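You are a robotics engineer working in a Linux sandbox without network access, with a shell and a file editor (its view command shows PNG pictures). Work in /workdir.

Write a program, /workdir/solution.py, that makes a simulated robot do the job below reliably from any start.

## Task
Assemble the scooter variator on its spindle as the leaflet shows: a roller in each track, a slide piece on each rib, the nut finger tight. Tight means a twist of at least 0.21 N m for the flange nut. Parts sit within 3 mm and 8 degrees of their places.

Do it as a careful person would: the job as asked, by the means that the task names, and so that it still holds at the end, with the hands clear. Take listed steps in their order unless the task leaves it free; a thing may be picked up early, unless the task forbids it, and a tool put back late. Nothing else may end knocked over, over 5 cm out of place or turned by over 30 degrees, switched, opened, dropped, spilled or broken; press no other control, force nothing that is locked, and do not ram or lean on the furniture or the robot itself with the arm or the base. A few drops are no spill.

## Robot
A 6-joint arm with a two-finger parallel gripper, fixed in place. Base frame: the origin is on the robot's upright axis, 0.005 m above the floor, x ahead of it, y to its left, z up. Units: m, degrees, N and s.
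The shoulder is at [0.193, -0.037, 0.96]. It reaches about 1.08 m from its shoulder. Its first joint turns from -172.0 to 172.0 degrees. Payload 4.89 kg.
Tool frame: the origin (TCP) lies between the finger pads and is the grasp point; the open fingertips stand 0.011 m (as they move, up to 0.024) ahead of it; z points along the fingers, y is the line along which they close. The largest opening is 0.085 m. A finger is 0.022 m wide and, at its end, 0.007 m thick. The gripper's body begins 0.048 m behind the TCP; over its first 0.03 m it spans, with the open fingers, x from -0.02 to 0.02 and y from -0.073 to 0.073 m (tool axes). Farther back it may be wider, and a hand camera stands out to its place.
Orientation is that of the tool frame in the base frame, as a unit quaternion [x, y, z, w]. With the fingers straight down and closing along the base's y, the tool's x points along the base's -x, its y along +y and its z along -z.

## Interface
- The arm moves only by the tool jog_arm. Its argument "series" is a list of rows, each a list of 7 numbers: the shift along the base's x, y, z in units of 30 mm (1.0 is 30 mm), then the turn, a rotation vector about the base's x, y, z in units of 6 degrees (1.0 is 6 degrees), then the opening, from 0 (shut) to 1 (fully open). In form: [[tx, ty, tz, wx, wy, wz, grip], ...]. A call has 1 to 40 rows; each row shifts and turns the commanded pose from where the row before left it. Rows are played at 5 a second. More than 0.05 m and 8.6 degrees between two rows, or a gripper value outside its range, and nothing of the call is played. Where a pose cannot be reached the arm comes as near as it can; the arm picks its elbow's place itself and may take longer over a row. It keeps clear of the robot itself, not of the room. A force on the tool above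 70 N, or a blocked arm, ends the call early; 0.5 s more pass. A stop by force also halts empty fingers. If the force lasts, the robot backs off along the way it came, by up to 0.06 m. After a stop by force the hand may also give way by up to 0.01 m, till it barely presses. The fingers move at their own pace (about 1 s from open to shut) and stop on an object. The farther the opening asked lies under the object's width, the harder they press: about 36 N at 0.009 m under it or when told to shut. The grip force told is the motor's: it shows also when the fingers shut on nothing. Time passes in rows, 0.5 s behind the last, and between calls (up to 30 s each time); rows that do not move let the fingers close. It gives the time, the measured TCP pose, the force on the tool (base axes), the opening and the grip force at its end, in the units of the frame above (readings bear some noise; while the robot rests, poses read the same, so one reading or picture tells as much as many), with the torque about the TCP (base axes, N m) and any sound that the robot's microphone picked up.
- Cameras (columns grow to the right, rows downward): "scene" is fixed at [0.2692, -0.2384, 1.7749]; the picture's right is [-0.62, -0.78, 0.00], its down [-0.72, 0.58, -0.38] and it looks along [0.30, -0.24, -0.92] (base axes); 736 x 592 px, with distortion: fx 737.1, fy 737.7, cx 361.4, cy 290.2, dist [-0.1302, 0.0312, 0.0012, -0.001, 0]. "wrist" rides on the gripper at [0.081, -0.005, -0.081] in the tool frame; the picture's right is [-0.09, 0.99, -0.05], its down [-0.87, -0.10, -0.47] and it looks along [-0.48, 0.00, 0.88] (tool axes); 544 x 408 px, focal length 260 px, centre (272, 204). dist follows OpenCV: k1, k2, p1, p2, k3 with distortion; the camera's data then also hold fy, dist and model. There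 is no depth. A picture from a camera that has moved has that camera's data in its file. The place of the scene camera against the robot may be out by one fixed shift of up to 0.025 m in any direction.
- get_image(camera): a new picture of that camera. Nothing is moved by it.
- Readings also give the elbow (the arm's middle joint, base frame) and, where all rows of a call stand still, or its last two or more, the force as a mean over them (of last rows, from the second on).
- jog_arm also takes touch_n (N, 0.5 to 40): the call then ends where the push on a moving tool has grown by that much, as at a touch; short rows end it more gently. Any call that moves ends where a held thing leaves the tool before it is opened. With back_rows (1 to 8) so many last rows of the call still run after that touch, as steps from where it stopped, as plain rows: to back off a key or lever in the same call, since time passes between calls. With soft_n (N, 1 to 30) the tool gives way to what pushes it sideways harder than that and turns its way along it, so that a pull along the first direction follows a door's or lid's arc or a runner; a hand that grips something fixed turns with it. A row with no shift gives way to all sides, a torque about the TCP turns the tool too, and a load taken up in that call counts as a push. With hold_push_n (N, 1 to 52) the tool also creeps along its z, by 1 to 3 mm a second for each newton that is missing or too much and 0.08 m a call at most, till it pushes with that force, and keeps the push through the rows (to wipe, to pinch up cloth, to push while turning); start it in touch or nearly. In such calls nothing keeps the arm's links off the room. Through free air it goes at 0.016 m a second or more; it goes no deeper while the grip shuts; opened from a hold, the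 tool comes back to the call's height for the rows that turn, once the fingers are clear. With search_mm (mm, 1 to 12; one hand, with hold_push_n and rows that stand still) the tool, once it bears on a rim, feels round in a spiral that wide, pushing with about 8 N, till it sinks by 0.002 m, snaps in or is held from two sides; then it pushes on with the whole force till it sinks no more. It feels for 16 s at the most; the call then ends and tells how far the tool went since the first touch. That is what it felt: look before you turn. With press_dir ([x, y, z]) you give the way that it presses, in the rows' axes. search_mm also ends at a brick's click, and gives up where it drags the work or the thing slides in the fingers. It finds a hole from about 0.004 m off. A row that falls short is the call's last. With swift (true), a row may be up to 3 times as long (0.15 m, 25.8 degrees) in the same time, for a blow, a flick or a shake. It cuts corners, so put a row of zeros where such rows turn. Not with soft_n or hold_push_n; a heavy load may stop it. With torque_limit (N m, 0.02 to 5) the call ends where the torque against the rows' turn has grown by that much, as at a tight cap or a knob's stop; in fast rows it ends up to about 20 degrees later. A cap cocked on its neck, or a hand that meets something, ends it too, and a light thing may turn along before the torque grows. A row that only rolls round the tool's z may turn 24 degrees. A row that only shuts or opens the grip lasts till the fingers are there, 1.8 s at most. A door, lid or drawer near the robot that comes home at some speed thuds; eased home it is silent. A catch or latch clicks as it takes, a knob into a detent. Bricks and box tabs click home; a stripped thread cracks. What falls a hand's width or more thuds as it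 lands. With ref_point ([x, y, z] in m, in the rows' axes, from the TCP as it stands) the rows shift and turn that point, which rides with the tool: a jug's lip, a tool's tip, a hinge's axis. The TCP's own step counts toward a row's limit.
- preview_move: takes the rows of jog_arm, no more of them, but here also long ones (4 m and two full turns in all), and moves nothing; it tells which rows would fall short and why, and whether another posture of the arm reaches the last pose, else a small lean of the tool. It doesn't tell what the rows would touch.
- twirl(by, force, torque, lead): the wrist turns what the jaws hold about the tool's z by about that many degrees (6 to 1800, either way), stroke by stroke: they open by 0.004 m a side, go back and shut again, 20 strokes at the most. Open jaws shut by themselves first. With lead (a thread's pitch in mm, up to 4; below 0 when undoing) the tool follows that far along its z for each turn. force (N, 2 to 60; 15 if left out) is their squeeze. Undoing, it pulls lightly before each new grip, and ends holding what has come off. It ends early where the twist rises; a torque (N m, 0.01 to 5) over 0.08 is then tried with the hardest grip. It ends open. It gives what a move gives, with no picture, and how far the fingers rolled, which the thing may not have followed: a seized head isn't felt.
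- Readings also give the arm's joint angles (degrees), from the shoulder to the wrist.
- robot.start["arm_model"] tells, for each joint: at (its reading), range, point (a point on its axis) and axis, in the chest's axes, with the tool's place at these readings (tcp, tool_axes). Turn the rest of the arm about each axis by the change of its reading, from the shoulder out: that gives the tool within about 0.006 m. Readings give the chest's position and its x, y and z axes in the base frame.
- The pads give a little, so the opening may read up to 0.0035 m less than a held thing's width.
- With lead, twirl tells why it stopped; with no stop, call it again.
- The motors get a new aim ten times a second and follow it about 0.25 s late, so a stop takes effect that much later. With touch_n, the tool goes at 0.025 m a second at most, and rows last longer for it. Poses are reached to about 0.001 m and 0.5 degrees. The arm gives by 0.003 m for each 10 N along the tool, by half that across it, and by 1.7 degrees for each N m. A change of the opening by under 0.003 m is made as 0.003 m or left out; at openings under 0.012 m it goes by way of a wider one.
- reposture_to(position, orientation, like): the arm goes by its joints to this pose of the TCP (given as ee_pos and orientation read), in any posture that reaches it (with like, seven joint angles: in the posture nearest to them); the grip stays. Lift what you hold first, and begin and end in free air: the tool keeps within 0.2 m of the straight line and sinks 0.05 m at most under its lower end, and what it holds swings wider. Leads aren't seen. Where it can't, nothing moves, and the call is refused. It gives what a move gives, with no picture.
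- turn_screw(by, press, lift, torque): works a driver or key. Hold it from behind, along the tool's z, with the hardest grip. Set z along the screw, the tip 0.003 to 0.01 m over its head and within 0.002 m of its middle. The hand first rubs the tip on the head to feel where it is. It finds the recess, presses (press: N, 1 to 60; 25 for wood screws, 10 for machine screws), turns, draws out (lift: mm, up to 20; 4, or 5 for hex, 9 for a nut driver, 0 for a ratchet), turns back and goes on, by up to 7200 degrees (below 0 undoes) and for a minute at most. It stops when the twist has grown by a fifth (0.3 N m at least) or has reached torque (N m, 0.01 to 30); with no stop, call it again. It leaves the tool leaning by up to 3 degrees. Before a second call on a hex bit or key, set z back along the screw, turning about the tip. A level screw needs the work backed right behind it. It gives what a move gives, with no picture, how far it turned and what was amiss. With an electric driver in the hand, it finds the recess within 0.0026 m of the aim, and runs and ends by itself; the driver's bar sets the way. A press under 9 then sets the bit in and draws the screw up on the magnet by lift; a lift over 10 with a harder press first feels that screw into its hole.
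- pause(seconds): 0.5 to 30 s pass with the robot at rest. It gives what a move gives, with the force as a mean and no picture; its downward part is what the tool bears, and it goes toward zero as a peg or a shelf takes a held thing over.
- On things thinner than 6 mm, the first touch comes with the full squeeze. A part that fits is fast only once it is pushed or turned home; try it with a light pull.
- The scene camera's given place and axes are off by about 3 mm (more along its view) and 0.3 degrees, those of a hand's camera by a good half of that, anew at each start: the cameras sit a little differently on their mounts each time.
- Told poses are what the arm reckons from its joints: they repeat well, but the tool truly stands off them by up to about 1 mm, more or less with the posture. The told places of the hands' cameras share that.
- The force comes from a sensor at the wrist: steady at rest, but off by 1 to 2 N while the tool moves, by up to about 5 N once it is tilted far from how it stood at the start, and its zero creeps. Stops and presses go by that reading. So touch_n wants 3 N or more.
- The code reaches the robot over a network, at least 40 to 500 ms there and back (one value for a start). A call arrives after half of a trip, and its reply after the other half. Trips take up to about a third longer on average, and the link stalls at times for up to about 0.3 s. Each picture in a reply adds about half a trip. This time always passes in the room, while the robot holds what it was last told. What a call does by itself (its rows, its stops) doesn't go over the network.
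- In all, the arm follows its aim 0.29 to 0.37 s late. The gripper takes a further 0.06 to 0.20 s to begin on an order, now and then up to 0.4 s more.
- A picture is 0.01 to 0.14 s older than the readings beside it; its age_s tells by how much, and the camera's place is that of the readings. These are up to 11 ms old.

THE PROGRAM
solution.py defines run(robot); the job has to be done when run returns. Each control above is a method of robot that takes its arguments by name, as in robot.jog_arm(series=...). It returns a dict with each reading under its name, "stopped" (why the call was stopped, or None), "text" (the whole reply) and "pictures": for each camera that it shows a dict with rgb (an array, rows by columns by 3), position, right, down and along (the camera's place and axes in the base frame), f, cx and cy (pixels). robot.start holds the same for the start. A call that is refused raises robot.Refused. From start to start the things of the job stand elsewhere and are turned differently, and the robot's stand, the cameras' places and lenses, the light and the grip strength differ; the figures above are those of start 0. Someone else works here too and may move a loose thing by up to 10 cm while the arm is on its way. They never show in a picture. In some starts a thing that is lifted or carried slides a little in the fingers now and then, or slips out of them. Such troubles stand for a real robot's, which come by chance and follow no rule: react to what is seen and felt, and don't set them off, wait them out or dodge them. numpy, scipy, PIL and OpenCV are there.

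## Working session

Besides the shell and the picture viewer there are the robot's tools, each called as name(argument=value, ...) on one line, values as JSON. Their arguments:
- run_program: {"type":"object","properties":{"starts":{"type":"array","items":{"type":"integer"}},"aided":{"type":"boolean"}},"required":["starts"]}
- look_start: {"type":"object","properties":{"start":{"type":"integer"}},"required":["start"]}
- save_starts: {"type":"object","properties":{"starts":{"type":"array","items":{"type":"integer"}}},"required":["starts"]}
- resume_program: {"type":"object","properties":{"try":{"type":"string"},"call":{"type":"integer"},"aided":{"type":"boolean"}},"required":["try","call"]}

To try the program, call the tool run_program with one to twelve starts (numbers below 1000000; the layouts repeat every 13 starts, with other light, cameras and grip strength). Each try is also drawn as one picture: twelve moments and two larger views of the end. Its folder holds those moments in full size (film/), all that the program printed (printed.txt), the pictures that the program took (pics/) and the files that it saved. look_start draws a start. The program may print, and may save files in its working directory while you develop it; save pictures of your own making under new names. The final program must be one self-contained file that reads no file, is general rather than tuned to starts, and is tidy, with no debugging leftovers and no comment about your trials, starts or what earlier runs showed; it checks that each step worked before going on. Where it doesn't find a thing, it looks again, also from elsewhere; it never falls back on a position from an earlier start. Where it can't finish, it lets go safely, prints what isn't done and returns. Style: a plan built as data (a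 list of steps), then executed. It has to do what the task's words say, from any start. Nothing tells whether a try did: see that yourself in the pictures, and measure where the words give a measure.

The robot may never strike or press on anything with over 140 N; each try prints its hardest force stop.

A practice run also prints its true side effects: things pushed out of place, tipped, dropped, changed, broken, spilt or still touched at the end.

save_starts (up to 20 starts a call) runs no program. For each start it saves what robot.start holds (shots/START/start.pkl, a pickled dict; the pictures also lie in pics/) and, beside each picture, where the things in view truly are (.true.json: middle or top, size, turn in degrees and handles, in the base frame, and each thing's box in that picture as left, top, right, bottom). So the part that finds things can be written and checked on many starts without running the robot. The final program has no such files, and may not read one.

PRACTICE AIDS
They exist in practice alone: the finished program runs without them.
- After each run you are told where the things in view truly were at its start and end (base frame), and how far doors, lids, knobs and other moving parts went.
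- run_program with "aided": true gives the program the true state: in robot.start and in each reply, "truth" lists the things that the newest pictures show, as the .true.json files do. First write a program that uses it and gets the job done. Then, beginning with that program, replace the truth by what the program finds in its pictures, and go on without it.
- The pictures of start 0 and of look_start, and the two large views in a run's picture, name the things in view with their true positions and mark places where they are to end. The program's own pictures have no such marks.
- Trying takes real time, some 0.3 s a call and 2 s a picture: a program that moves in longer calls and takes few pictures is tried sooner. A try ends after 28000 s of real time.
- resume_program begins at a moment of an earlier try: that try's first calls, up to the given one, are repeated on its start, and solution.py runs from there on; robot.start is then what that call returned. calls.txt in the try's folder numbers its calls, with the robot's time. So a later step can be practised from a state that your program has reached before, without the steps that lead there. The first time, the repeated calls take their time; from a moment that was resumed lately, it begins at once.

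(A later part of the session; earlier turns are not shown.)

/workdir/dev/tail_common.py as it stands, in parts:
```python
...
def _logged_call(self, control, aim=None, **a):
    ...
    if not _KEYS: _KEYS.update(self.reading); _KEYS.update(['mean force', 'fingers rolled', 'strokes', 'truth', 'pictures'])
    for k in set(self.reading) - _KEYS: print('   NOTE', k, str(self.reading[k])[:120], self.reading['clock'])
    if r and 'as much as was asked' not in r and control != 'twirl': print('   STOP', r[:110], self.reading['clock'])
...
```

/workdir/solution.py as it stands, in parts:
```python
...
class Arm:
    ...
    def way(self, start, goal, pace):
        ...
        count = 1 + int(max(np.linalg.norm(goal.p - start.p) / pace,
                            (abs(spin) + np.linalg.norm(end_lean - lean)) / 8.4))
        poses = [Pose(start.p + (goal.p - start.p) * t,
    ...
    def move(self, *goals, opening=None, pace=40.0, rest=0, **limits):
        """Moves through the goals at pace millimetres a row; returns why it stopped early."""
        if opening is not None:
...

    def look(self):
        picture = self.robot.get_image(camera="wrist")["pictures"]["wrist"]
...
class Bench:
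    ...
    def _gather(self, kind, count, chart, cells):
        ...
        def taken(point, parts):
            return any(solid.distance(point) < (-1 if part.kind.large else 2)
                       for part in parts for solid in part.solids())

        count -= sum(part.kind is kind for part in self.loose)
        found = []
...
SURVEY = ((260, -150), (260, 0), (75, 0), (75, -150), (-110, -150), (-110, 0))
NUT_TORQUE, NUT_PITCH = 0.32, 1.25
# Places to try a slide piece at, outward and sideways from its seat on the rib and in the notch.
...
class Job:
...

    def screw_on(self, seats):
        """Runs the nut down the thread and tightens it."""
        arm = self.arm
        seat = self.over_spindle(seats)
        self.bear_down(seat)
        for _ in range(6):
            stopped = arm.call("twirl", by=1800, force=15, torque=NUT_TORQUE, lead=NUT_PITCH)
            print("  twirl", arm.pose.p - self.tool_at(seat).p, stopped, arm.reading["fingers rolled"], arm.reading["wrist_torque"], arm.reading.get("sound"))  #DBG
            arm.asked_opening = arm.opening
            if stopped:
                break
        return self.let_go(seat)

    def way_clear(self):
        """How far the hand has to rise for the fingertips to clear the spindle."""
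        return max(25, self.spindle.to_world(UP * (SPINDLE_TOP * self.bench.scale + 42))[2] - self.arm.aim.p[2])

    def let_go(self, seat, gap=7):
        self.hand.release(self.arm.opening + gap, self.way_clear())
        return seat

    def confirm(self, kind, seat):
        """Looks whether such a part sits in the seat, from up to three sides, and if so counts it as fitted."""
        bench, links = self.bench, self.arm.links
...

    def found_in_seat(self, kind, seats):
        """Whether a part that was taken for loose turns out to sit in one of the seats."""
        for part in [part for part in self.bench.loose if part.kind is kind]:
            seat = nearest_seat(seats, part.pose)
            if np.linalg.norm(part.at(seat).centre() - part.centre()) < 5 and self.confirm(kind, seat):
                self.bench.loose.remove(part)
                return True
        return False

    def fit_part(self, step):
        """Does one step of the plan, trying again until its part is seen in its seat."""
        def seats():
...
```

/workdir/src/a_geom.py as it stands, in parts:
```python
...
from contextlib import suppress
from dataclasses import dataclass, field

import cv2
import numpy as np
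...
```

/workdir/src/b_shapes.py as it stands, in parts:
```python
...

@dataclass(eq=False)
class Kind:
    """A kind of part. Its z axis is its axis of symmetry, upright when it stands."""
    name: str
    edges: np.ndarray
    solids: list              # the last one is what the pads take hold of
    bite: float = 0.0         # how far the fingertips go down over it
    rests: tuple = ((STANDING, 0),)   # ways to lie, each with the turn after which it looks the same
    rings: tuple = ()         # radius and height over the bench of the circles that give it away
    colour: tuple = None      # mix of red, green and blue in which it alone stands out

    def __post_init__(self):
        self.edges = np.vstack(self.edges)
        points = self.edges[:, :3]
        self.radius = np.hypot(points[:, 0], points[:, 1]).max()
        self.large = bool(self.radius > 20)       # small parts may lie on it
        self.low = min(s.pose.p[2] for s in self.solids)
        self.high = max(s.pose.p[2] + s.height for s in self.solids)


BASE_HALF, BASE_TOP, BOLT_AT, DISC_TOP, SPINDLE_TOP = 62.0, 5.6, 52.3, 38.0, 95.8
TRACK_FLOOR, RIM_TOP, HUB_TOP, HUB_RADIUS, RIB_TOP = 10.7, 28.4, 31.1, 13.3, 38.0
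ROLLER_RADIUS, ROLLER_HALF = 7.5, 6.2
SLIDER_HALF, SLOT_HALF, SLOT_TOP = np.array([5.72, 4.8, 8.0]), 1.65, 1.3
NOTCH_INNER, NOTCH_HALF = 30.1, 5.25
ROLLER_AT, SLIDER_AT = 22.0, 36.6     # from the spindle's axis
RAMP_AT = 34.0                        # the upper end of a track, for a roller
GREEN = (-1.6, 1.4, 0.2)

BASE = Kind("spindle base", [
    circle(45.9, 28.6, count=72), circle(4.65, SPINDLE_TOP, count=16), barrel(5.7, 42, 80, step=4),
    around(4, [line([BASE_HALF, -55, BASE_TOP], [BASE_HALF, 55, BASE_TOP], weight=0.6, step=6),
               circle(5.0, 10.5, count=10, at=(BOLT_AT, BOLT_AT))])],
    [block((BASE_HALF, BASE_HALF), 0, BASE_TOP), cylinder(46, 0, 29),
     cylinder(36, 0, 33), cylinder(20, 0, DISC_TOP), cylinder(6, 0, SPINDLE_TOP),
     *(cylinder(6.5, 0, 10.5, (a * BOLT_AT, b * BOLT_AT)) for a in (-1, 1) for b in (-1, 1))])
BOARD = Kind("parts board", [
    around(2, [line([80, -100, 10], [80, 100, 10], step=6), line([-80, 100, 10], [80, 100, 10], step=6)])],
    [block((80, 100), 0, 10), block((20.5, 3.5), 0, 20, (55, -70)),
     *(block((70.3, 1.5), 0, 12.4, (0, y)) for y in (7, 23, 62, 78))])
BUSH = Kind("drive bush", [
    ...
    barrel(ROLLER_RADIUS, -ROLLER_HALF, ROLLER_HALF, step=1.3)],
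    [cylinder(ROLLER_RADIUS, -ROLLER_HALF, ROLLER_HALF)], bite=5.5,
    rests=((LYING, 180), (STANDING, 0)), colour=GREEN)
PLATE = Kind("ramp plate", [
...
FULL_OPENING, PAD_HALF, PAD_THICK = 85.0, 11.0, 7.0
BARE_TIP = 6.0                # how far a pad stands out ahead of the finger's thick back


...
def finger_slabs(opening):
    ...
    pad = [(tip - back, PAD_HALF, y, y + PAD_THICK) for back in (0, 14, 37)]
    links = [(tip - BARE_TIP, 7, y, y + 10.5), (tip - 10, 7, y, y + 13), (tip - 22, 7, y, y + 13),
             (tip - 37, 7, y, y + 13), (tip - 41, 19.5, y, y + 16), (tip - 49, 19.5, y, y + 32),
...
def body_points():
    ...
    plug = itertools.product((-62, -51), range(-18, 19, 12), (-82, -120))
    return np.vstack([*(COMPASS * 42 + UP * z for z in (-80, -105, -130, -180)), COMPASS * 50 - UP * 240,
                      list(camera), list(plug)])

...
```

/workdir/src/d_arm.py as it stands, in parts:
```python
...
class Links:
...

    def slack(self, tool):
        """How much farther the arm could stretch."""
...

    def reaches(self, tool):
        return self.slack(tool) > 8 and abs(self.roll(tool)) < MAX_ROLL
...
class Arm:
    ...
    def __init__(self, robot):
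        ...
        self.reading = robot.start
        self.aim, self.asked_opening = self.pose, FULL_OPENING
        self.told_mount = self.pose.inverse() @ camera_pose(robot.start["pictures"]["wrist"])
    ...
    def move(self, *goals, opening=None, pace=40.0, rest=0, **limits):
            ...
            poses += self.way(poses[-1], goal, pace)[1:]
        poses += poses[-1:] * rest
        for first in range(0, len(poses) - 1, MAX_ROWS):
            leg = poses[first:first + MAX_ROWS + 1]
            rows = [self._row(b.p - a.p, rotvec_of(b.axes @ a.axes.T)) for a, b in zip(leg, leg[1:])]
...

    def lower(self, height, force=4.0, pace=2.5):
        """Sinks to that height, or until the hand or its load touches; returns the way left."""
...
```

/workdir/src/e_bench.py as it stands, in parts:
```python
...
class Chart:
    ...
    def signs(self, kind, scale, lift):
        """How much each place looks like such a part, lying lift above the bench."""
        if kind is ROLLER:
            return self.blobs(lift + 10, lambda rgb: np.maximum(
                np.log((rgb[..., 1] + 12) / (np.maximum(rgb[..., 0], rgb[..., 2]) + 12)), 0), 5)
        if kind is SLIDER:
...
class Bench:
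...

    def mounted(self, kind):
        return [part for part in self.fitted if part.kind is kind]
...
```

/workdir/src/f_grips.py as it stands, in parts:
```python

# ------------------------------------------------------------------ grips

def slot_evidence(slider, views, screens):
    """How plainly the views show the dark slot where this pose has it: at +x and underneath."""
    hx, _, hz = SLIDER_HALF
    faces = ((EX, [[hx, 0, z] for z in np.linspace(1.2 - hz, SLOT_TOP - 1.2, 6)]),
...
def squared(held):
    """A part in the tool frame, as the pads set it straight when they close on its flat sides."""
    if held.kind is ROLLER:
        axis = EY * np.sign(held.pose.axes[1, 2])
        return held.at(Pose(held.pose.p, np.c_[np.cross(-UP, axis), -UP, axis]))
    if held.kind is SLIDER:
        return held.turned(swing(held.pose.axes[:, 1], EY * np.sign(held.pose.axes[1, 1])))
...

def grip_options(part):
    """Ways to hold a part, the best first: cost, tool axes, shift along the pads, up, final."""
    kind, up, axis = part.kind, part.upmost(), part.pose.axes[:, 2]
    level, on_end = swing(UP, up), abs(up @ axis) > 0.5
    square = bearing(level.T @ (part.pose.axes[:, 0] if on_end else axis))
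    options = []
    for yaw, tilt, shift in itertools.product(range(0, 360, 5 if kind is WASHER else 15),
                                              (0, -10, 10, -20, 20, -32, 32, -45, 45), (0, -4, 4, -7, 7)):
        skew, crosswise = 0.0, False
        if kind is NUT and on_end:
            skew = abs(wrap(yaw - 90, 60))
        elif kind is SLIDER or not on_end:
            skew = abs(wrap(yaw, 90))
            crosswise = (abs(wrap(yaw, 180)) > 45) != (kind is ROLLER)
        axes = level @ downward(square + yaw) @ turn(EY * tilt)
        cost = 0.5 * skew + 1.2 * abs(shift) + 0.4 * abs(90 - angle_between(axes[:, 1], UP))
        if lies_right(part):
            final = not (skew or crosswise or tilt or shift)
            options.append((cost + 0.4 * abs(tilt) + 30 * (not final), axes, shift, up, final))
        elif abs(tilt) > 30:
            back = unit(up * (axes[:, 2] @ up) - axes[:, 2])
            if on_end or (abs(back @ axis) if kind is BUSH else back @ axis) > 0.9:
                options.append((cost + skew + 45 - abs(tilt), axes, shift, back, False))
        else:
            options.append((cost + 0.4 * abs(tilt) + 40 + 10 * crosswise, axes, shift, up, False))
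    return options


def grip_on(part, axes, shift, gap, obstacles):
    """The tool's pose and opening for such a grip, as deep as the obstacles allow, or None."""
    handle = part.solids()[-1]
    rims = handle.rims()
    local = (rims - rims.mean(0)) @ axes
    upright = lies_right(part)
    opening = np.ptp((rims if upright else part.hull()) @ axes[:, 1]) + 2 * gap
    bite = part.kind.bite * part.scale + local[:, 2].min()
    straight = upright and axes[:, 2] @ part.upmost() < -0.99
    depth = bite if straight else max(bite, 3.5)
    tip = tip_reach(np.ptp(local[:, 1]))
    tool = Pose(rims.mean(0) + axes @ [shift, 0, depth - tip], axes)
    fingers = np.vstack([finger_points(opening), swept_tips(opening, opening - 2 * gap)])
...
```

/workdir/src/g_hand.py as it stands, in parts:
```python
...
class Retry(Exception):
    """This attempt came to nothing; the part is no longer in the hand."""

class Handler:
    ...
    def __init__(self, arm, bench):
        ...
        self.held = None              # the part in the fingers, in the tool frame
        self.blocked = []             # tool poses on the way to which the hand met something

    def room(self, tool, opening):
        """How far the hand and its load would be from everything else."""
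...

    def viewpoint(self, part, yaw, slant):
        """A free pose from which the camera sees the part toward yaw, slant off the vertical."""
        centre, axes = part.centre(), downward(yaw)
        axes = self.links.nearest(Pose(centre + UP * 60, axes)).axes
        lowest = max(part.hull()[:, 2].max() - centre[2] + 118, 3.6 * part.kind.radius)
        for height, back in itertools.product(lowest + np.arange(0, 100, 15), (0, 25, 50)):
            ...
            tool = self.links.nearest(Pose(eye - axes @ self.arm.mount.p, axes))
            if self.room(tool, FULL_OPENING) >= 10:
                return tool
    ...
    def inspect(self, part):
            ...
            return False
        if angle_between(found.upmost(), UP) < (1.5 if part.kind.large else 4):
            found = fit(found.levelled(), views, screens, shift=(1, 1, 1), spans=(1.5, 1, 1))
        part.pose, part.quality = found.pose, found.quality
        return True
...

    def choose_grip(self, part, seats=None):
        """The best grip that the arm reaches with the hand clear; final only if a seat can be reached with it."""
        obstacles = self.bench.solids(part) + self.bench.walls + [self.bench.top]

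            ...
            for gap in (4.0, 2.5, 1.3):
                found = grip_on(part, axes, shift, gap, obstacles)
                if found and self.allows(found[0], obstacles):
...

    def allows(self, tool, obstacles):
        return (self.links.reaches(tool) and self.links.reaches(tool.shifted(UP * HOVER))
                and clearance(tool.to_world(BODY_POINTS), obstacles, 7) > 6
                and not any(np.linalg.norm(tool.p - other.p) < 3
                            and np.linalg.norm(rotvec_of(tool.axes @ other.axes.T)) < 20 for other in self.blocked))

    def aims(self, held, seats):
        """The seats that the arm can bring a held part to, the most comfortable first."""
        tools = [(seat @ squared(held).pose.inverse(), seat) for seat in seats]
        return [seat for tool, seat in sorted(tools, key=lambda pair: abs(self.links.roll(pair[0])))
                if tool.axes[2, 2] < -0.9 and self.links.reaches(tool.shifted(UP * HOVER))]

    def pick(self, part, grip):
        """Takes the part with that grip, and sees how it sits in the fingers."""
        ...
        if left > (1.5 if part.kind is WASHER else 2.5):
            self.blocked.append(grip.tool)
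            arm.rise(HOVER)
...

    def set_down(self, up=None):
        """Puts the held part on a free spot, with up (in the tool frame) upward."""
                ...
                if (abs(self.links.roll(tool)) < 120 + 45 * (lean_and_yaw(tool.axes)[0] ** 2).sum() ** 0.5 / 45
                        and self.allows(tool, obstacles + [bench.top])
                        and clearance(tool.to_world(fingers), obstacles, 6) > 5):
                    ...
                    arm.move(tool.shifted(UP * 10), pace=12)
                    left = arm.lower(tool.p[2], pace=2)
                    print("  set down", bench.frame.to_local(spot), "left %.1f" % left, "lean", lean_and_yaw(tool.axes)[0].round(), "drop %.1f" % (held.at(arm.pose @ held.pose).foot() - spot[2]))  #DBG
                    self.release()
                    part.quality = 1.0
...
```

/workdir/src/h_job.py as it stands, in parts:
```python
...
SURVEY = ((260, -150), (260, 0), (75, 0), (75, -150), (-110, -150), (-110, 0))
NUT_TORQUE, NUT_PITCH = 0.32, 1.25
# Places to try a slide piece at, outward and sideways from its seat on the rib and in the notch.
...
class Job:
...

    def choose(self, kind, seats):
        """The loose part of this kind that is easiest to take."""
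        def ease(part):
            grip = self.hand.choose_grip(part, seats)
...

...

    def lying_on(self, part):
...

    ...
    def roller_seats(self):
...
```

```bash
cd /workdir/dev && python - <<'E'
from ed import *
# ---- shapes
sub('b_shapes','''    bite: float = 0.0         # how far the fingertips go down over it
''','''    bite: float = 0.0         # how far the fingertips go down over it
    offset: float = 0.0       # how far from the pads' middle it is held for fitting
''')
sub('b_shapes','bite=5.5,\n','bite=4.4, offset=9.5,\n')
sub('b_shapes','RAMP_AT = 34.0 ','RAMP_AT = 33.8 ')
sub('b_shapes','''BARE_TIP = 6.0                # how far a pad stands out ahead of the finger's thick back
''','''WRIST_RADIUS = 45.0
''')
sub('b_shapes','(tip - BARE_TIP, 7','(tip - 6, 7')
sub('b_shapes',''', COMPASS * 50 - UP * 240,
                      list(camera)''',''', list(camera)''')
# ---- arm
between('d_arm','    def slack(self','    def reaches','''    def wrist_joints(self, tool):
        """The centres of the three wrist joints, from the hand to the forearm."""
        z, side = tool.axes[:, 2], heading(self.facing(tool) + 90)
        return tool.p - np.cumsum([self.hand * z, self.wrist * unit(np.cross(z, side)), self.aside * side], 0)

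    def wrist_points(self, tool):
        """Points along the axes of the wrist's housings."""
        joints = self.wrist_joints(tool)
        ways = unit(np.diff(joints, axis=0, prepend=[tool.p]))
        return np.vstack([joints + 18 * ways, joints - 45 * ways])

    def slack(self, tool):
        """How much farther the arm could stretch."""
        return self.length - np.linalg.norm(self.wrist_joints(tool)[-1] - self.shoulder)

''')
# ---- grips
between('f_grips','''    if held.kind is ROLLER:
        axis''','    if held.kind is SLIDER','''    if held.kind is ROLLER:
        outward = -EX * np.copysign(1, held.pose.p[0])
        return held.at(Pose(held.pose.p, np.c_[outward, -UP, np.cross(UP, outward)]))
''')
between('f_grips','def grip_options','','''def grip_options(part):
    """Ways to hold a part: cost, tool axes, shift along the pads, up, final."""
    kind, up, axis = part.kind, part.upmost(), part.pose.axes[:, 2]
    level, on_end, right = swing(UP, up), abs(up @ axis) > 0.5, lies_right(part)
    square = bearing(level.T @ (part.pose.axes[:, 0] if on_end else axis))
    options = []
    for yaw, tilt in itertools.product(range(0, 360, 5 if kind is WASHER else 15), TILTS):
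        skew, crosswise = 0.0, False
        if kind is NUT and on_end:
            skew = abs(wrap(yaw - 90, 60))
        elif kind is SLIDER or not on_end:
            skew = abs(wrap(yaw, 90))
            crosswise = (abs(wrap(yaw, 180)) > 45) != (kind is ROLLER)
        axes = level @ downward(square + yaw) @ turn(EY * tilt)
        cost, then_up = 0.5 * skew + 0.4 * abs(90 - angle_between(axes[:, 1], UP)), up
        if right:
            cost += 0.4 * abs(tilt)
            if not (skew or crosswise) and (kind is ROLLER or not tilt):
                options += [(cost, axes, shift, up, True) for shift in {kind.offset, -kind.offset}]
            cost += 30
        elif abs(tilt) > 30:
            then_up = unit(up * (axes[:, 2] @ up) - axes[:, 2])
            if not on_end and (abs(then_up @ axis) if kind is BUSH else then_up @ axis) < 0.9:
                continue
            cost += skew + 45 - abs(tilt)
        else:
            cost += 0.4 * abs(tilt) + 40 + 10 * crosswise
        options += [(cost + 1.2 * abs(shift), axes, shift, then_up, False) for shift in (0, -4, 4, -7, 7)]
    return options


def grip_on(part, axes, shift, final, gap, obstacles):
    """The tool's pose and opening for such a grip, as deep as the obstacles allow, or None."""
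    rims = part.solids()[-1].rims()
    local = (rims - rims.mean(0)) @ axes
    right = lies_right(part)
    opening = np.ptp((rims if right else part.hull()) @ axes[:, 1]) + 2 * gap
    shallow = final or (right and not part.kind.offset and axes[:, 2] @ part.upmost() < -0.99)
    depth = max(part.kind.bite * part.scale + local[:, 2].min(), -np.inf if shallow else 3.5)
    tool = Pose(rims.mean(0) + axes @ [shift, 0, depth - tip_reach(np.ptp(local[:, 1]))], axes)
    fingers = tool.to_world(np.vstack([finger_points(opening), swept_tips(opening, opening - 2 * gap)]))
    spare, most = (0.15, 1.2) if part.kind is WASHER else (0.9, 0.7 * (part.kind.bite - 3) if shallow else 6.0)
    for lift in np.linspace(0, most, 7):
        room = clearance(fingers + UP * lift, obstacles, 2)
        if room >= spare:
            return tool.shifted(UP * lift), opening
        if room + most - lift < spare:
            break
    return None

''')
sub('f_grips','''------------------------------------------------------------------ grips
''','''------------------------------------------------------------------ grips

TILTS = (0, -10, 10, -20, 20, -32, 32, -45, 45)       # of the hand, about the line along which it closes

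''')
# ---- hand
sub('g_hand','"""This attempt came to nothing; the part is no longer in the hand."""','"""This attempt came to nothing; another one may do."""')
between('g_hand','    def room(self','    def viewpoint','''    def shape(self, *openings):
        """Points on the hand and its load, in the tool frame."""
        return np.vstack([BODY_POINTS, *map(finger_points, openings), *([self.held.hull()] if self.held else [])])

    def room(self, tool, points, obstacles, enough=10.0):
        """How far those points of the hand, and the wrist, would be from the obstacles."""
        wrist = clearance(self.links.wrist_points(tool), obstacles, enough + WRIST_RADIUS) - WRIST_RADIUS
        return clearance(tool.to_world(points), obstacles, wrist)

    def travel(self, goal, opening=None):
        """Goes to the goal from above, by the lowest way that clears everything."""
        arm, frame, obstacles = self.arm, self.bench.frame, self.bench.obstacles()
        start, points = arm.aim, self.shape(arm.opening, arm.opening if opening is None else opening)

        def raised(pose, height):
            lowest = pose.to_world(points)[:, 2].min() - frame.p[2]
            return self.links.nearest(pose.shifted(UP * max(0, height - lowest)))

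        def ways():
            for height in (45, 65, 90, 115, 140):
                yield [raised(start, height), raised(goal, height)]
            front = frame.to_world([60, -110, 0])
            for height in (55, 115, 160):
                yield [raised(pose, height) for pose in (start, Pose(front, start.axes), Pose(front, goal.axes), goal)]

        rated = []
        for way in ways():
            poses = [pose for a, b in zip(way, way[1:]) for pose in arm.way(a, b, 10)]
            rated.append((round(min(self.room(pose, points, obstacles) for pose in poses)), way))
            if rated[-1][0] >= 9:
                break
        way = max(rated, key=lambda pair: pair[0])[1]
        if max(r for r, _ in rated) < 6: print("tight way", [r for r, _ in rated])  #DBG
        if arm.move(*way, goal, opening=opening, pace=25 if self.held else 40):
            if self.held:
                self.check_load()
            print("travel stopped", arm.reading["text"][-300:])  #DBG
            self.blocked.append(goal)
            arm.back_off()
            raise Retry("the arm was stopped on its way")

''')
sub('g_hand','if self.room(tool, FULL_OPENING) >= 10:','if self.room(tool, points, obstacles) >= 9.9 and not self.was_blocked(tool):')
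sub('g_hand','''        centre, axes = part.centre(), downward(yaw)
        axes = self.links.nearest(Pose(centre + UP * 60, axes)).axes
''','''        centre, points, obstacles = part.centre(), self.shape(FULL_OPENING), self.bench.obstacles()
        axes = self.links.nearest(Pose(centre + UP * 60, downward(yaw))).axes
''')
sub('g_hand','obstacles = self.bench.solids(part) + self.bench.walls + [self.bench.top]','''obstacles = self.bench.obstacles(part)
        near = [solid for solid in obstacles if solid.distance(part.centre()) < 130]''')
sub('g_hand','grip_on(part, axes, shift, gap, obstacles)','grip_on(part, axes, shift, final, gap, near)')
between('g_hand','    def allows','    def aims','''    def allows(self, tool, obstacles):
        """Whether the arm can come down to the pose, with the wrist not leaning out beside the work."""
        frame, above = self.bench.frame, tool.shifted(UP * HOVER)
        known = frame.to_local(np.vstack([*self.bench.footprints, tool.p]))[:, 0]
        wrist = frame.to_local(self.links.wrist_joints(tool)[0])[0]
        return (known.min() - 20 < wrist < known.max() + 20 and self.links.reaches(tool) and self.links.reaches(above)
                and self.room(tool, BODY_POINTS, obstacles) > 6 and not self.was_blocked(above))

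    def was_blocked(self, tool):
        return any(np.linalg.norm(tool.p - other.p) < 3 and np.linalg.norm(rotvec_of(tool.axes @ other.axes.T)) < 20
                   for other in self.blocked)

''')
sub('g_hand','self.blocked.append(grip.tool)','self.blocked.append(grip.tool.shifted(UP * HOVER))')
sub('g_hand','# tool poses on the way to which the hand met something','# tool poses at or under which the hand met something')
sub('g_hand','self.allows(tool, obstacles + [bench.top])','self.allows(tool, bench.obstacles())')
sub('g_hand','''        if angle_between(found.upmost(), UP) < (1.5 if part.kind.large else 4):
            found = fit(found.levelled(), views, screens, shift=(1, 1, 1), spans=(1.5, 1, 1))
''','''        level = fit(found.levelled(), views, screens, shift=(1, 1, 1), spans=(1.5, 1, 1))
        if level.quality > found.quality - (0.02 if part.kind is WASHER else 0.07):
            found = level
        else: print("  not level", "%.2f" % level.quality)  #DBG
''')
sub('e_bench','''    def mounted(self''','''    def obstacles(self, but=None):
        return self.solids(but) + self.walls + [self.top]

    def mounted(self''')
sub('d_arm','''        poses += poses[-1:] * rest
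''','''        poses += poses[-1:] * rest
        self.trail = poses
''')
sub('d_arm','self.aim, self.asked_opening = self.pose, FULL_OPENING','self.aim, self.asked_opening, self.trail = self.pose, FULL_OPENING, []')
sub('d_arm','''    def lower(self''','''    def back_off(self):
        """Goes back a few rows along the way it came."""
        here = np.argmin([np.linalg.norm(pose.p - self.aim.p) + 100 * np.linalg.norm(pose.axes - self.aim.axes)
                          for pose in self.trail])
        self.move(*self.trail[max(here - 4, 0):max(here, 1)][::-1], pace=15)

    def lower(self''')
# ---- job
between('h_job','    def choose(self','    def lying_on','''    def choose(self, kind, seats):
        """The loose part of this kind that is easiest to take."""
        parts, awkward = sorted((p for p in self.bench.loose if p.kind is kind), key=lambda p: -p.quality), []
        for part in parts if len(parts) > 1 else []:
            grip = self.hand.choose_grip(part, seats)
            if grip and grip.final:
                return part
            awkward += [part] if grip else []
        return next(iter(awkward + parts), None)

''')
sub('h_job','''                                    turn(UP * (yaw + flip)) @ LYING)
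                 for yaw in range(30, 360, 60) for flip in (0, 180)]''','''                                    turn(UP * yaw) @ LYING) for yaw in range(30, 360, 60)]''')
between('h_job','    def lay_in_track','    def set_on_rib','''    def lay_in_track(self, seats):
        """Lowers the roller between the walls at a track's upper end, from where it rolls home.

        Farther in, the hub and the ribs leave the fingers no room.
        """
        arm, hand, (pulley,) = self.arm, self.hand, self.bench.mounted(PULLEY)

        def upper_end(seat):
            """Where the roller is when the fingertips rest on the pulley's rim."""
            rim = pulley.pose.p + (heading(seat.yaw) * RAMP_AT + UP * RIM_TOP) * pulley.scale
            return Pose(rim - UP * (hand.held.pose.p[2] - tip_reach(arm.opening)), seat.axes)

        place = self.hover(lambda: [upper_end(seat) for seat in seats()], 10)
        for aside in (0, 0.7, -0.7, 0):
            arm.settle(self.tool_at(place).shifted(place.axes[:, 2] * aside + UP * 6), (0.6, 0.25))
            if self.bear_down(place, 3) < 1.7:
                break
        arm.rise(0.7)
        self.let_go(place, 3.4)
        return nearest_seat(seats(), place)

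''')
between('h_job','    def hover(self','    def tool_at','''    def hover(self, seats, height):
        """Brings the held part that far over a seat, and sees how both stand there; returns the seat."""
        hand = self.hand
        seat = next(iter(hand.aims(hand.held, seats())), None)
        if seat is None:
            raise Retry("no seat can be reached with this grip")
        hand.travel(self.tool_at(seat).shifted(UP * (height + 12)))
        view = hand.check_hold()
        self.follow_stack([view], hand.held.at(view.tool @ hand.held.pose).solids())
        seat = nearest_seat(seats(), seat)
        if angle_between(self.tool_at(seat).axes[:, 2], -UP) > 12:
            raise Retry("the part has turned in the fingers")
        return seat

''')
sub('h_job','self.hover(seats, self.tool_at, way)','self.hover(seats, way)')
sub('h_job','self.hover(seats, self.tool_at, entry)','self.hover(seats, entry)')
sub('h_job','return seat @ self.hand.held.pose.inverse()','return seat @ squared(self.hand.held).pose.inverse()')
sub('h_job','''        facing, outward = links''','''        if kind is ROLLER:
            guesses += [part.at(seat.shifted(UP * 2)).turned(turn(seat.axes[:, 0] * by)) for by in (-60, -30, 30, 60)]
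        facing, outward = links''')
sub('h_job','seen = best_fit(guesses, views, 3, screens, **LOOSE)','seen = best_fit(guesses, views, 3, screens, keep=5, **LOOSE)')
between('h_job','''        for _ in range(7):
            if step.kind in''','    def withdraw','''        for attempt in range(8):
            try:
                if self.hand.held:
                    self.hand.set_down()
                elif attempt:
                    self.look_again()
                    if self.found_in_seat(step.kind, seats()):
                        return
                if step.kind in (ROLLER, PLATE):
                    self.true_up(0.6 if step.kind is PLATE else 3)
                self.fetch(step.kind, seats())
                if self.confirm(step.kind, step.method(self, seats)):
                    return
                raise Retry("the part does not sit in its seat")
            except Retry as reason:
                print(f"{step.name}: {reason}; trying again")
        raise Failed(f"the {step.kind.name} did not go into its seat")

''')
E
sed -i "s/for k in set(self.reading) - _KEYS: print/for k in [k for k in set(self.reading) - _KEYS if not k.startswith(('stop', 'twirl'))]: print/" tail_common.py
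cat > t_grips.py <<'E'
from lib import *
W=Counter(s.kind for s in PLAN)
class R: pass
for s in map(int,sys.argv[1:]):
    d=load(SURVEYS[s]); t=time.time()
    b=Bench(d['base'],d['views']); b.take_stock(d['views'],W); t1=time.time()
    r=R(); r.start=start(s); job=Job(r,W); job.bench=b; job.spindle=b.frame; h=job.hand=Handler(job.arm,b)
    out=[]
    for step in PLAN:
        seats=step.seats(job); p=job.choose(step.kind,seats)
        if p is None: out.append(('missing',step.kind.name)); b.fitted.append(Part(step.kind,seats[0],b.scale)); continue
        if angle_between(p.upmost(),UP)<12: p.pose=p.levelled().pose
        g=h.choose_grip(p,seats)
        lean=g and round(np.linalg.norm(lean_and_yaw(g.tool.axes)[0]))
        if not g or not g.final or lean>5: out.append((p.kind.name[-6:],b.frame.to_local(p.centre()).round().astype(int).tolist(),'tilt',round(p.pose.tilt),'F' if g and g.final else '-',lean,g and g.tool.to_local(p.centre()).round().astype(int).tolist()))
        seat=h.aims(p.at(g.tool.inverse()@p.pose),seats)[0] if g and g.final else seats[0]
        b.loose.remove(p); b.fitted.append(p.at(seat))
    print(s,round(t1-t,1),round(time.time()-t1,1),str(out).replace("'",''))
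E
(python t_grips.py 0 1 2 3 4 5 6 > /tmp/a.txt 2>&1 &  python t_grips.py 7 8 9 10 11 12 > /tmp/b.txt 2>&1; wait; cat /tmp/a.txt /tmp/b.txt | grep -v "stock \[\] 14")
```

```text
0 14.2 3.0 []
1 14.7 3.1 [(washer, [224, -14, 14], tilt, 12, F, 12, [0, 0, 23])]
2 15.2 4.5 [(roller, [-148, 28, 10], tilt, 0, -, 45, [-3, 0, 23]), ( piece, [-42, -47, 14], tilt, 0, -, 10, [-3, 0, 25])]
3 15.6 3.2 []
4 15.4 10.5 [(roller, [270, 83, 8], tilt, 0, -, 45, [-4, 0, 25]), ( piece, [-3, 55, 14], tilt, 0, -, 10, [7, 0, 21])]
5 15.7 9.2 [(roller, [220, 108, 7], tilt, 90, F, 10, [-10, 0, 27]), (roller, [-19, 53, 13], tilt, 90, -, None, None), ( plate, [-178, 56, 6], tilt, 0, -, 20, [1, 0, 23])]
6 14.5 3.3 [(roller, [227, 164, 8], tilt, 90, F, 10, [-9, 0, 27]), ( plate, [-162, 36, 6], tilt, 0, -, 10, [0, 0, 22])]
stock [('slidin', np.float64(0.56))] 14 of 14
7 14.4 3.1 [(roller, [-32, 48, 14], tilt, 90, F, 10, [9, 0, 27]), (washer, [149, -5, 14], tilt, 13, F, 13, [0, 0, 23])]
8 14.9 4.8 [(roller, [341, -54, 7], tilt, 90, -, 10, [0, 0, 21]), ( plate, [-161, 76, 6], tilt, 0, -, 10, [0, 0, 22]), ( piece, [-53, -12, 14], tilt, 0, -, 10, [-7, 0, 21]), ( piece, [314, 48, 8], tilt, 0, -, 10, [0, 0, 21]), (ge nut, [333, -119, 6], tilt, 0, -, 10, [0, 0, 22])]
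stock [('roller', np.float64(0.59))] 14 of 14
9 14.8 4.7 [( piece, [25, -119, 6], tilt, 90, -, 0, [0, 0, 21])]
10 15.1 7.9 [(roller, [-27, -46, 13], tilt, 90, -, 10, [-6, 0, 26])]
11 15.1 4.6 [(roller, [48, 35, 14], tilt, 90, -, 10, [3, 0, 25]), ( plate, [-168, 89, 7], tilt, 0, -, 10, [0, 0, 22])]
12 15.2 3.2 [(roller, [-222, 77, 8], tilt, 90, F, 20, [-10, 0, 27]), (roller, [52, 0, 14], tilt, 90, F, 10, [-9, 0, 27])]
```

```bash
cd /workdir/dev && python - <<'E'
from ed import *
between('g_hand','    def set_down','','''    def parking(self, level):
        """Places for the held part, lying like that, with the tool's pose for each; the best first."""
        bench, fingers = self.bench, finger_points(self.arm.opening + 8)
        for spot, spin in itertools.product(bench.free_spots(level)[:200], sorted(range(-180, 180, 30), key=abs)):
            part = level.turned(turn(UP * spin)).resting(spot)
            tool = part.pose @ self.held.pose.inverse()
            tool = tool.shifted(UP * max(-0.7, spot[2] + 0.6 - tool.to_world(fingers)[:, 2].min()))
            if (self.links.slack(Pose(spot + UP * 90, downward(0))) > 35 and abs(self.links.roll(tool)) < 150
                    and self.allows(tool, bench.obstacles())
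                    and clearance(tool.to_world(fingers), bench.solids() + bench.walls) > 5):
                yield part, tool

    def set_down(self, up=None):
        """Puts the held part down where it is easy to take, with up (in the tool frame) upward."""
        arm = self.arm
        now = self.held.at(arm.pose @ self.held.pose)
        level = (now if up is None else now.turned(swing(arm.pose.axes @ up, UP))).levelled()
        for part, tool in self.parking(level):
            grip = self.choose_grip(part)
            if grip and (grip.final or grip.up[2] < 0.5):
                self.travel(tool.shifted(UP * HOVER))
                self.check_load()
                arm.move(tool.shifted(UP * 10), pace=12)
                left = arm.lower(tool.p[2], pace=2)  #DBG
                if 0:  #DBG
                  pass  #DBG
                print("  set down", self.bench.frame.to_local(part.centre()), "left %.1f" % left, "lean", lean_and_yaw(tool.axes)[0].round(), "drop %.1f" % (self.held.at(arm.pose @ self.held.pose).foot() - part.foot()))  #DBG
                self.release()
                part.quality = 1.0
                self.bench.loose.append(part)
                return part
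        raise Failed("there is no free spot for the " + level.kind.name)

''')
sub('g_hand','''                left = arm.lower(tool.p[2], pace=2)  #DBG
                if 0:  #DBG
                  pass  #DBG
''','''                arm.lower(tool.p[2], pace=2)
                left = arm.pose.p[2] - tool.p[2]  #DBG
''')
between('h_job','    def fit_part','def nearest_seat','''    def fit_part(self, kind, seats_of, method):
        """Fetches a part, brings it into one of its seats by that method, and checks it there."""
        seats = partial(seats_of, self)
        if self.found_in_seat(kind, seats()):
            return
        if kind in (ROLLER, PLATE):
            self.true_up(0.6 if kind is PLATE else 3)
        self.fetch(kind, seats())
        if not self.confirm(kind, method(self, seats)):
            raise Retry("the part does not sit in its seat")

    def withdraw(self):
        """Takes the empty hand away from the work."""
        aside = Pose(self.bench.frame.to_world([75, -150, 215]), downward(lean_and_yaw(self.arm.aim.axes)[1]))
        self.hand.travel(self.arm.links.nearest(aside), FULL_OPENING)

    # -- running the plan

    def do(self, step):
        """Does a step. After a mishap it frees the hand or looks over the bench, and tries again."""
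        for attempt in range(ATTEMPTS):
            try:
                if self.hand and self.hand.held:
                    self.hand.set_down()
                elif self.hand and attempt:
                    self.look_again()
                return step.action(self, *step.arguments)
            except Retry as reason:
                print(f"{step.name}: {reason}; trying again")
        raise Failed(f"{ATTEMPTS} attempts came to nothing")


''')
between('h_job','@dataclass\nclass Step','','''@dataclass
class Step:
    name: str
    action: callable
    arguments: tuple = ()


def fitting(name, kind, seats, method, count=1):
    return [Step(name.format(number + 1), Job.fit_part, (kind, seats, method)) for number in range(count)]


PLAN = [
    Step("find the spindle and the parts", Job.find_work),
    Step("clear the spindle base", Job.clear_base),
    *fitting("drive bush onto the spindle", BUSH, Job.bush_seats, Job.slide_on),
    *fitting("sliding pulley over the bush", PULLEY, Job.pulley_seats, Job.slide_on),
    *fitting("roller {} into a track", ROLLER, Job.roller_seats, Job.lay_in_track, 6),
    *fitting("ramp plate over the ribs", PLATE, Job.plate_seats, Job.slide_on),
    *fitting("slide piece {} onto a rib", SLIDER, Job.slider_seats, Job.set_on_rib, 3),
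    *fitting("thrust washer onto the spindle", WASHER, Job.washer_seats, Job.slide_on),
    *fitting("flange nut on and finger tight", NUT, Job.nut_seats, Job.screw_on),
    Step("take the hand clear", Job.withdraw),
]


def run(robot):
    job = Job(robot, Counter(step.arguments[0] for step in PLAN if step.action is Job.fit_part))
    _JOB.append(job)  #DBG
    for number, step in enumerate(PLAN):
        try:
            job.do(step)
        except (Failed, robot.Refused) as reason:
            print(f"Stopped: {reason}")
            print("Not done: " + "; ".join(left.name for left in PLAN[number:]))
            if job.hand:
                with suppress(Failed, robot.Refused):
                    job.do(PLAN[-1])
            return
    print("The variator is assembled and its nut is tight.")
''')
sub('h_job','''    def choose(self''','''    def clear_base(self):
        """Moves aside the parts that would be hard to take once the variator stands beside them."""
        bench, hand = self.bench, self.hand
        variator = cylinder(PULLEY.radius, 0, SPINDLE_TOP - 12).placed(bench.frame, bench.scale)
        for part in [part for part in bench.loose if variator.distance(part.centre()) < 45]:
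            grip = hand.choose_grip(part, expected=[variator])
            if not (grip and grip.final):
                if not hand.inspect(part):
                    raise Retry(f"the {part.kind.name} is not where it was seen")
                self.move_aside(part, hand.choose_grip(part))

    def choose(self''')
sub('g_hand','def choose_grip(self, part, seats=None):','def choose_grip(self, part, seats=None, expected=()):')
sub('g_hand','obstacles = self.bench.obstacles(part)\n','obstacles = [*self.bench.obstacles(part), *expected]\n')
sub('h_job','NUT_TORQUE, NUT','ATTEMPTS = 8\nNUT_TORQUE, NUT')
sub('a_geom','from dataclasses import dataclass, field\n','from dataclasses import dataclass\nfrom functools import partial\n')
E
cat t_detect.py cam.py; cat > t_stock.py <<'E'
from lib import *
W=Counter(s.arguments[0] for s in PLAN if s.arguments)
for a in sys.argv[1:]:
    run=SURVEYS[int(a)] if a.isdigit() else a
    d=load(run); views=d['views'][:10]; t=time.time()
    b=Bench(d['base'],views); b.take_stock(views,W)
    tr=truth(int(run.split('start')[1])%13,'scene')
    if a==sys.argv[1]: print(str(tr)[:300])
    print(run,[(p.kind.name[-6:],b.frame.to_local(p.centre()).round().astype(int).tolist(),round(float(p.quality),2)) for p in b.loose if p.kind in (WASHER,NUT,PLATE,BUSH)])
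E
sed -i 's/W=Counter(s.kind for s in PLAN)/W=Counter(s.arguments[0] for s in PLAN if s.arguments)/' t_grips.py; python t_stock.py 3 012_start3
```

```text
from lib import *
NAMES={'steel drive bush':BUSH,'sliding pulley':PULLEY,'green roller':ROLLER,'gold ramp plate':PLATE,'white slide piece':SLIDER,'black thrust washer':WASHER,'flange nut':NUT}
W={BUSH:1,PULLEY:1,ROLLER:6,PLATE:1,SLIDER:3,WASHER:1,NUT:1}
for s in map(int,sys.argv[1:]):
    d=load(SURVEYS[s]); t=time.time()
    b=Bench(d['base'],d['views']); t1=time.time(); b.detect(d['views'],W)
    bd=b.fixed[-1]
    print('==',s,round(t1-t,1),round(time.time()-t1,1),'board',b.frame.to_local(bd.pose.p),round(bd.scale,3),round(bd.quality,2),'walls',[(b.frame.to_local(w.pose.p).round(),round(w.half[0])) for w in b.walls])
    for k in W:
        T=[np.array(x['centre'])*1000 for x in d['truth'] if NAMES.get(x['name']) is k]
        out=[]
        for p in b.dbg:
            if p.kind is k:
                e=min(apart(p.centre(),c) for c in T)
                out.append(f"{'+' if e<5 else '-'}{p.sign:.2f}/{p.quality:.2f}")
        print('  ',k.name[:6],' '.join(out))
import numpy as np,cv2,pickle,json
def proj(p,X):
    d=np.asarray(X,float)-p['position']
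    z=d@p['along']; x=d@p['right']/z; y=d@p['down']/z
    if p.get('dist') is not None:
        k1,k2,p1,p2,k3=p['dist']; r2=x*x+y*y; k=1+r2*(k1+r2*(k2+r2*k3))
        x,y=x*k+2*p1*x*y+p2*(r2+2*x*x),y*k+p1*(r2+2*y*y)+2*p2*x*y
    u=np.stack([p['f']*x+p['cx'],p.get('fy',p['f'])*y+p['cy']],-1)
    u[z<0.01]=-1e4
    return u
def top(p,c,z,half,res):
    n=int(2*half/res); t=(np.arange(n)-n/2+.5)*res
    X=np.stack(np.broadcast_arrays(c[0]-t[:,None],c[1]-t[None,:],z),-1)
    u=proj(p,X).astype(np.float32)-0.5
    return cv2.remap(p['rgb'],u[...,0],u[...,1],cv2.INTER_CUBIC)[...,::-1].copy()
def start(s): return pickle.load(open(f'/workdir/shots/{s}/start.pkl','rb'))
def truth(s): return json.load(open(f'/workdir/shots/{s}/pics/000_scene.true.json'))['things']
stock [] 14 of 14Traceback (most recent call last):
  File "/workdir/dev/t_stock.py", line 7, in <module>
    tr=truth(int(run.split('start')[1])%13,'scene')
TypeError: truth() takes 1 positional argument but 2 were given
```

```bash
cd /workdir/dev && cat > t_stock.py <<'E'
from lib import *
NAMES={'steel drive bush':BUSH,'sliding pulley':PULLEY,'green roller':ROLLER,'gold ramp plate':PLATE,'white slide piece':SLIDER,'black thrust washer':WASHER,'flange nut':NUT}
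W=Counter(s.arguments[0] for s in PLAN if s.arguments)
for a in sys.argv[1:]:
    run=SURVEYS[int(a)] if a.isdigit() else a
    d=load(run); views=d['views'][:10]; t=time.time()
    b=Bench(d['base'],views)
    tr=truth(int(run.split('start')[1]))
    for n in (10,6):
        b.take_stock(views[:n],W)
        bad=[p for p in b.loose if min([apart(p.centre(),np.array(x['centre'])*1000) for x in tr if NAMES.get(x['name']) is p.kind]+[99])>5]
        print(run,n,len(b.loose),'minq %.2f'%min(p.quality for p in b.loose),[(p.kind.name[-6:],b.frame.to_local(p.centre()).round().astype(int).tolist(),round(float(p.quality),2)) for p in bad])
E
(python t_stock.py 0 1 2 3 4 5 6 012_start3 013_start2 013_start4 > /tmp/a.txt 2>&1 &  python t_stock.py 7 8 9 10 11 12 013_start8 013_start9 013_start11 013_start12 > /tmp/b.txt 2>&1; wait; cat /tmp/a.txt /tmp/b.txt | grep -v "^stock")
```

```text
008_start0 10 14 minq 0.70 []
008_start0 6 14 minq 0.70 []
008_start1 10 14 minq 0.76 []
008_start1 6 14 minq 0.73 []
008_start2 10 14 minq 0.74 []
008_start2 6 14 minq 0.73 []
007_start3 10 14 minq 0.67 [('washer', [-180, 44, 13], 0.67)]
007_start3 6 14 minq 0.72 []
008_start4 10 14 minq 0.72 [('washer', [-134, 79, 13], 0.72)]
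008_start4 6 14 minq 0.74 [('washer', [-133, 79, 13], 0.79)]
008_start5 10 14 minq 0.77 []
008_start5 6 14 minq 0.77 []
008_start6 10 14 minq 0.70 []
008_start6 6 14 minq 0.67 []
012_start3 10 14 minq 0.69 [('washer', [-180, 44, 13], 0.69)]
012_start3 6 14 minq 0.68 [('washer', [-180, 44, 13], 0.7)]
013_start2 10 14 minq 0.73 []
013_start2 6 14 minq 0.72 []
013_start4 10 14 minq 0.75 [('washer', [-133, 78, 13], 0.75)]
013_start4 6 14 minq 0.75 [('washer', [-133, 78, 14], 0.78)]
008_start7 10 14 minq 0.56 []
008_start7 6 14 minq 0.55 []
007_start8 10 14 minq 0.64 []
007_start8 6 14 minq 0.60 []
008_start9 10 14 minq 0.59 []
008_start9 6 14 minq 0.61 []
008_start10 10 14 minq 0.73 []
008_start10 6 14 minq 0.73 []
008_start11 10 14 minq 0.68 []
008_start11 6 14 minq 0.65 []
008_start12 10 14 minq 0.74 []
008_start12 6 14 minq 0.71 []
013_start8 10 14 minq 0.63 []
013_start8 6 14 minq 0.59 []
013_start9 10 14 minq 0.57 []
013_start9 6 14 minq 0.59 []
013_start11 10 14 minq 0.69 []
013_start11 6 14 minq 0.66 []
013_start12 10 14 minq 0.68 [('washer', [-111, 2, 14], 0.68)]
013_start12 6 14 minq 0.72 [('washer', [-111, 3, 13], 0.78)]
```

```bash
cd /workdir && grep -v NOTE runs/012_start1/log.txt | tail -14 | cut -c1-420; grep NOTE runs/012_start1/log.txt | tail -8 | cut -c1-250
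```

```text
pick flange nut final True lean [-0. -0.  0.] roll -24 open 25.7 tips 4.0
  left -0.3 width 17.6 view 125 q 0.73 before [-0.1  -0.53 21.63] after [ 0.04  0.11 21.63] dyaw 0.2
  in hand 126 [ 0.17  0.04 -0.41] [-0.   -0.07 -0.05] q 0.71 0.73 px 0.2 open 17.6 
      plate [-0.3  -0.37] -0.4 q 0.73
     pulley [0.27 0.17] -0.1 q 0.77
  over [-0.01 -0.2  10.62] roll -4 lean [0.07 0.03 0.  ]
  bears, left 6.12 [-0.08  0.28  6.12] stopped in row 4: the force on
  twirl [0.39 0.6  4.32] None 1050.0 [0.06, -0.05, -0.01] None
  twirl [0.19 0.6  2.62] None 900.0 [0.1, -0.01, -0.01] None
  twirl [0.19 0.3  2.82] the twist at the wrist rose to the torque asked for 79.0 [0.1, -0.03, -0.01] None
      plate [-0.14 -0.18] 0.4 q 0.81
     pulley [0.25 0.28] 1.1 q 0.72
  confirm OK [127, 128] q 0.73 [ 0.12  0.72 -0.49] lean 1.0 r 0.8 z 87.3 t 856.6
real 613 s, cpu 54 s
```

```bash
cd /workdir/dev && python - <<'E'
from ed import *
sub('e_bench','''            return any(solid.distance(point) < (-1 if part.kind.large else 2)
                       for part in parts for solid in part.solids())
''','''            return any(solid.distance(point) < (-1 if part.kind.large else 2)
                       or (apart(point, part.centre()) < 8 and part.kind is not BOARD)
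                       for part in parts for solid in part.solids())
''')
sub('d_arm','np.linalg.norm(end_lean - lean)) / 8.4))','np.linalg.norm(end_lean - lean)) / min(pace, 8.4)))')
sub('d_arm','at pace millimetres a row','at pace millimetres or degrees a row')
between('h_job','    def found_in_seat','    def fit_part','''    def found_in_seat(self, kind, seats):
        """Whether a part that is missing, or was taken for loose, turns out to sit in one of the seats."""
        loose = [part for part in self.bench.loose if part.kind is kind]
        for part in loose:
            seat = nearest_seat(seats, part.pose)
            if np.linalg.norm(part.at(seat).centre() - part.centre()) < 7 and self.confirm(kind, seat):
                self.bench.loose.remove(part)
                return True
        return not loose and any(self.confirm(kind, seat) for seat in seats[:self.missing()[kind]])

''')
between('h_job','    def screw_on','    def way_clear','''    def screw_on(self, seats):
        """Sets the nut on the thread's end and runs it down."""
        seat = self.over_spindle(seats)
        self.bear_down(seat)
        for _ in range(8):
            stopped = self.arm.twirl(NUT_TORQUE, NUT_PITCH)
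            print("  twirl", self.arm.pose.p - self.tool_at(seat).p, stopped, self.arm.reading["fingers rolled"], "roll %.0f" % self.arm.links.roll(self.arm.pose))  #DBG
            if stopped and self.resists(PROOF_TORQUE):
                return self.let_go(seat)
        self.let_go(seat)
        raise Failed("the nut did not get tight")

    def resists(self, torque):
        """Whether the nut between the open fingers withstands that twist."""
        arm, opening = self.arm, self.arm.opening
        arm.squeeze()
        start, before = arm.aim, arm.reading["wrist_torque"][2]
        stopped = arm.move(Pose(start.p, turn(-UP * 9) @ start.axes), pace=0.25, torque_limit=torque)
        print("  proof", stopped, before, arm.reading["wrist_torque"], "turned %.1f" % rotvec_of(arm.pose.axes @ start.axes.T)[2], "open %.1f" % arm.opening)  #DBG
        arm.grip(opening)
        return bool(stopped)

''')
sub('h_job','NUT_TORQUE, NUT_PITCH = 0.32, 1.25','NUT_PITCH = 1.25\nNUT_TORQUE, PROOF_TORQUE = 0.32, 0.25     # N m; the task asks for 0.21')
sub('d_arm','''    def look(self''','''    def twirl(self, torque, pitch):
        """Screws in what the fingers hold, for some strokes; returns why it stopped. It ends open."""
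        stopped = self.call("twirl", by=1800, torque=torque, lead=pitch)
        self.asked_opening = self.opening
        return stopped

    def look(self''')
E
cd .. && ./build.sh && cat > dev/st.sh <<'E'
#!/bin/bash
# st.sh RUN : one-line summaries
for r in /workdir/runs/$1_start*; do echo "== $(basename $r): OK $(grep -c 'confirm OK' $r/log.txt) $(grep 'confirm OK' $r/log.txt | tail -1 | sed 's/.* t /t /') $(tail -1 $r/log.txt)"; grep -E "BAD|again|Stopped|LOST|SLID|STOP|NOTE|set down|search|Error|tight way|not level|proof|nudge" $r/log.txt | cut -c1-${W:-150} | head -${N:-14}; done
E
chmod +x dev/st.sh; python -m pyflakes solution.py 2>&1 | head
```

```text
1893 solution.py
python3.13: No module named pyflakes
```

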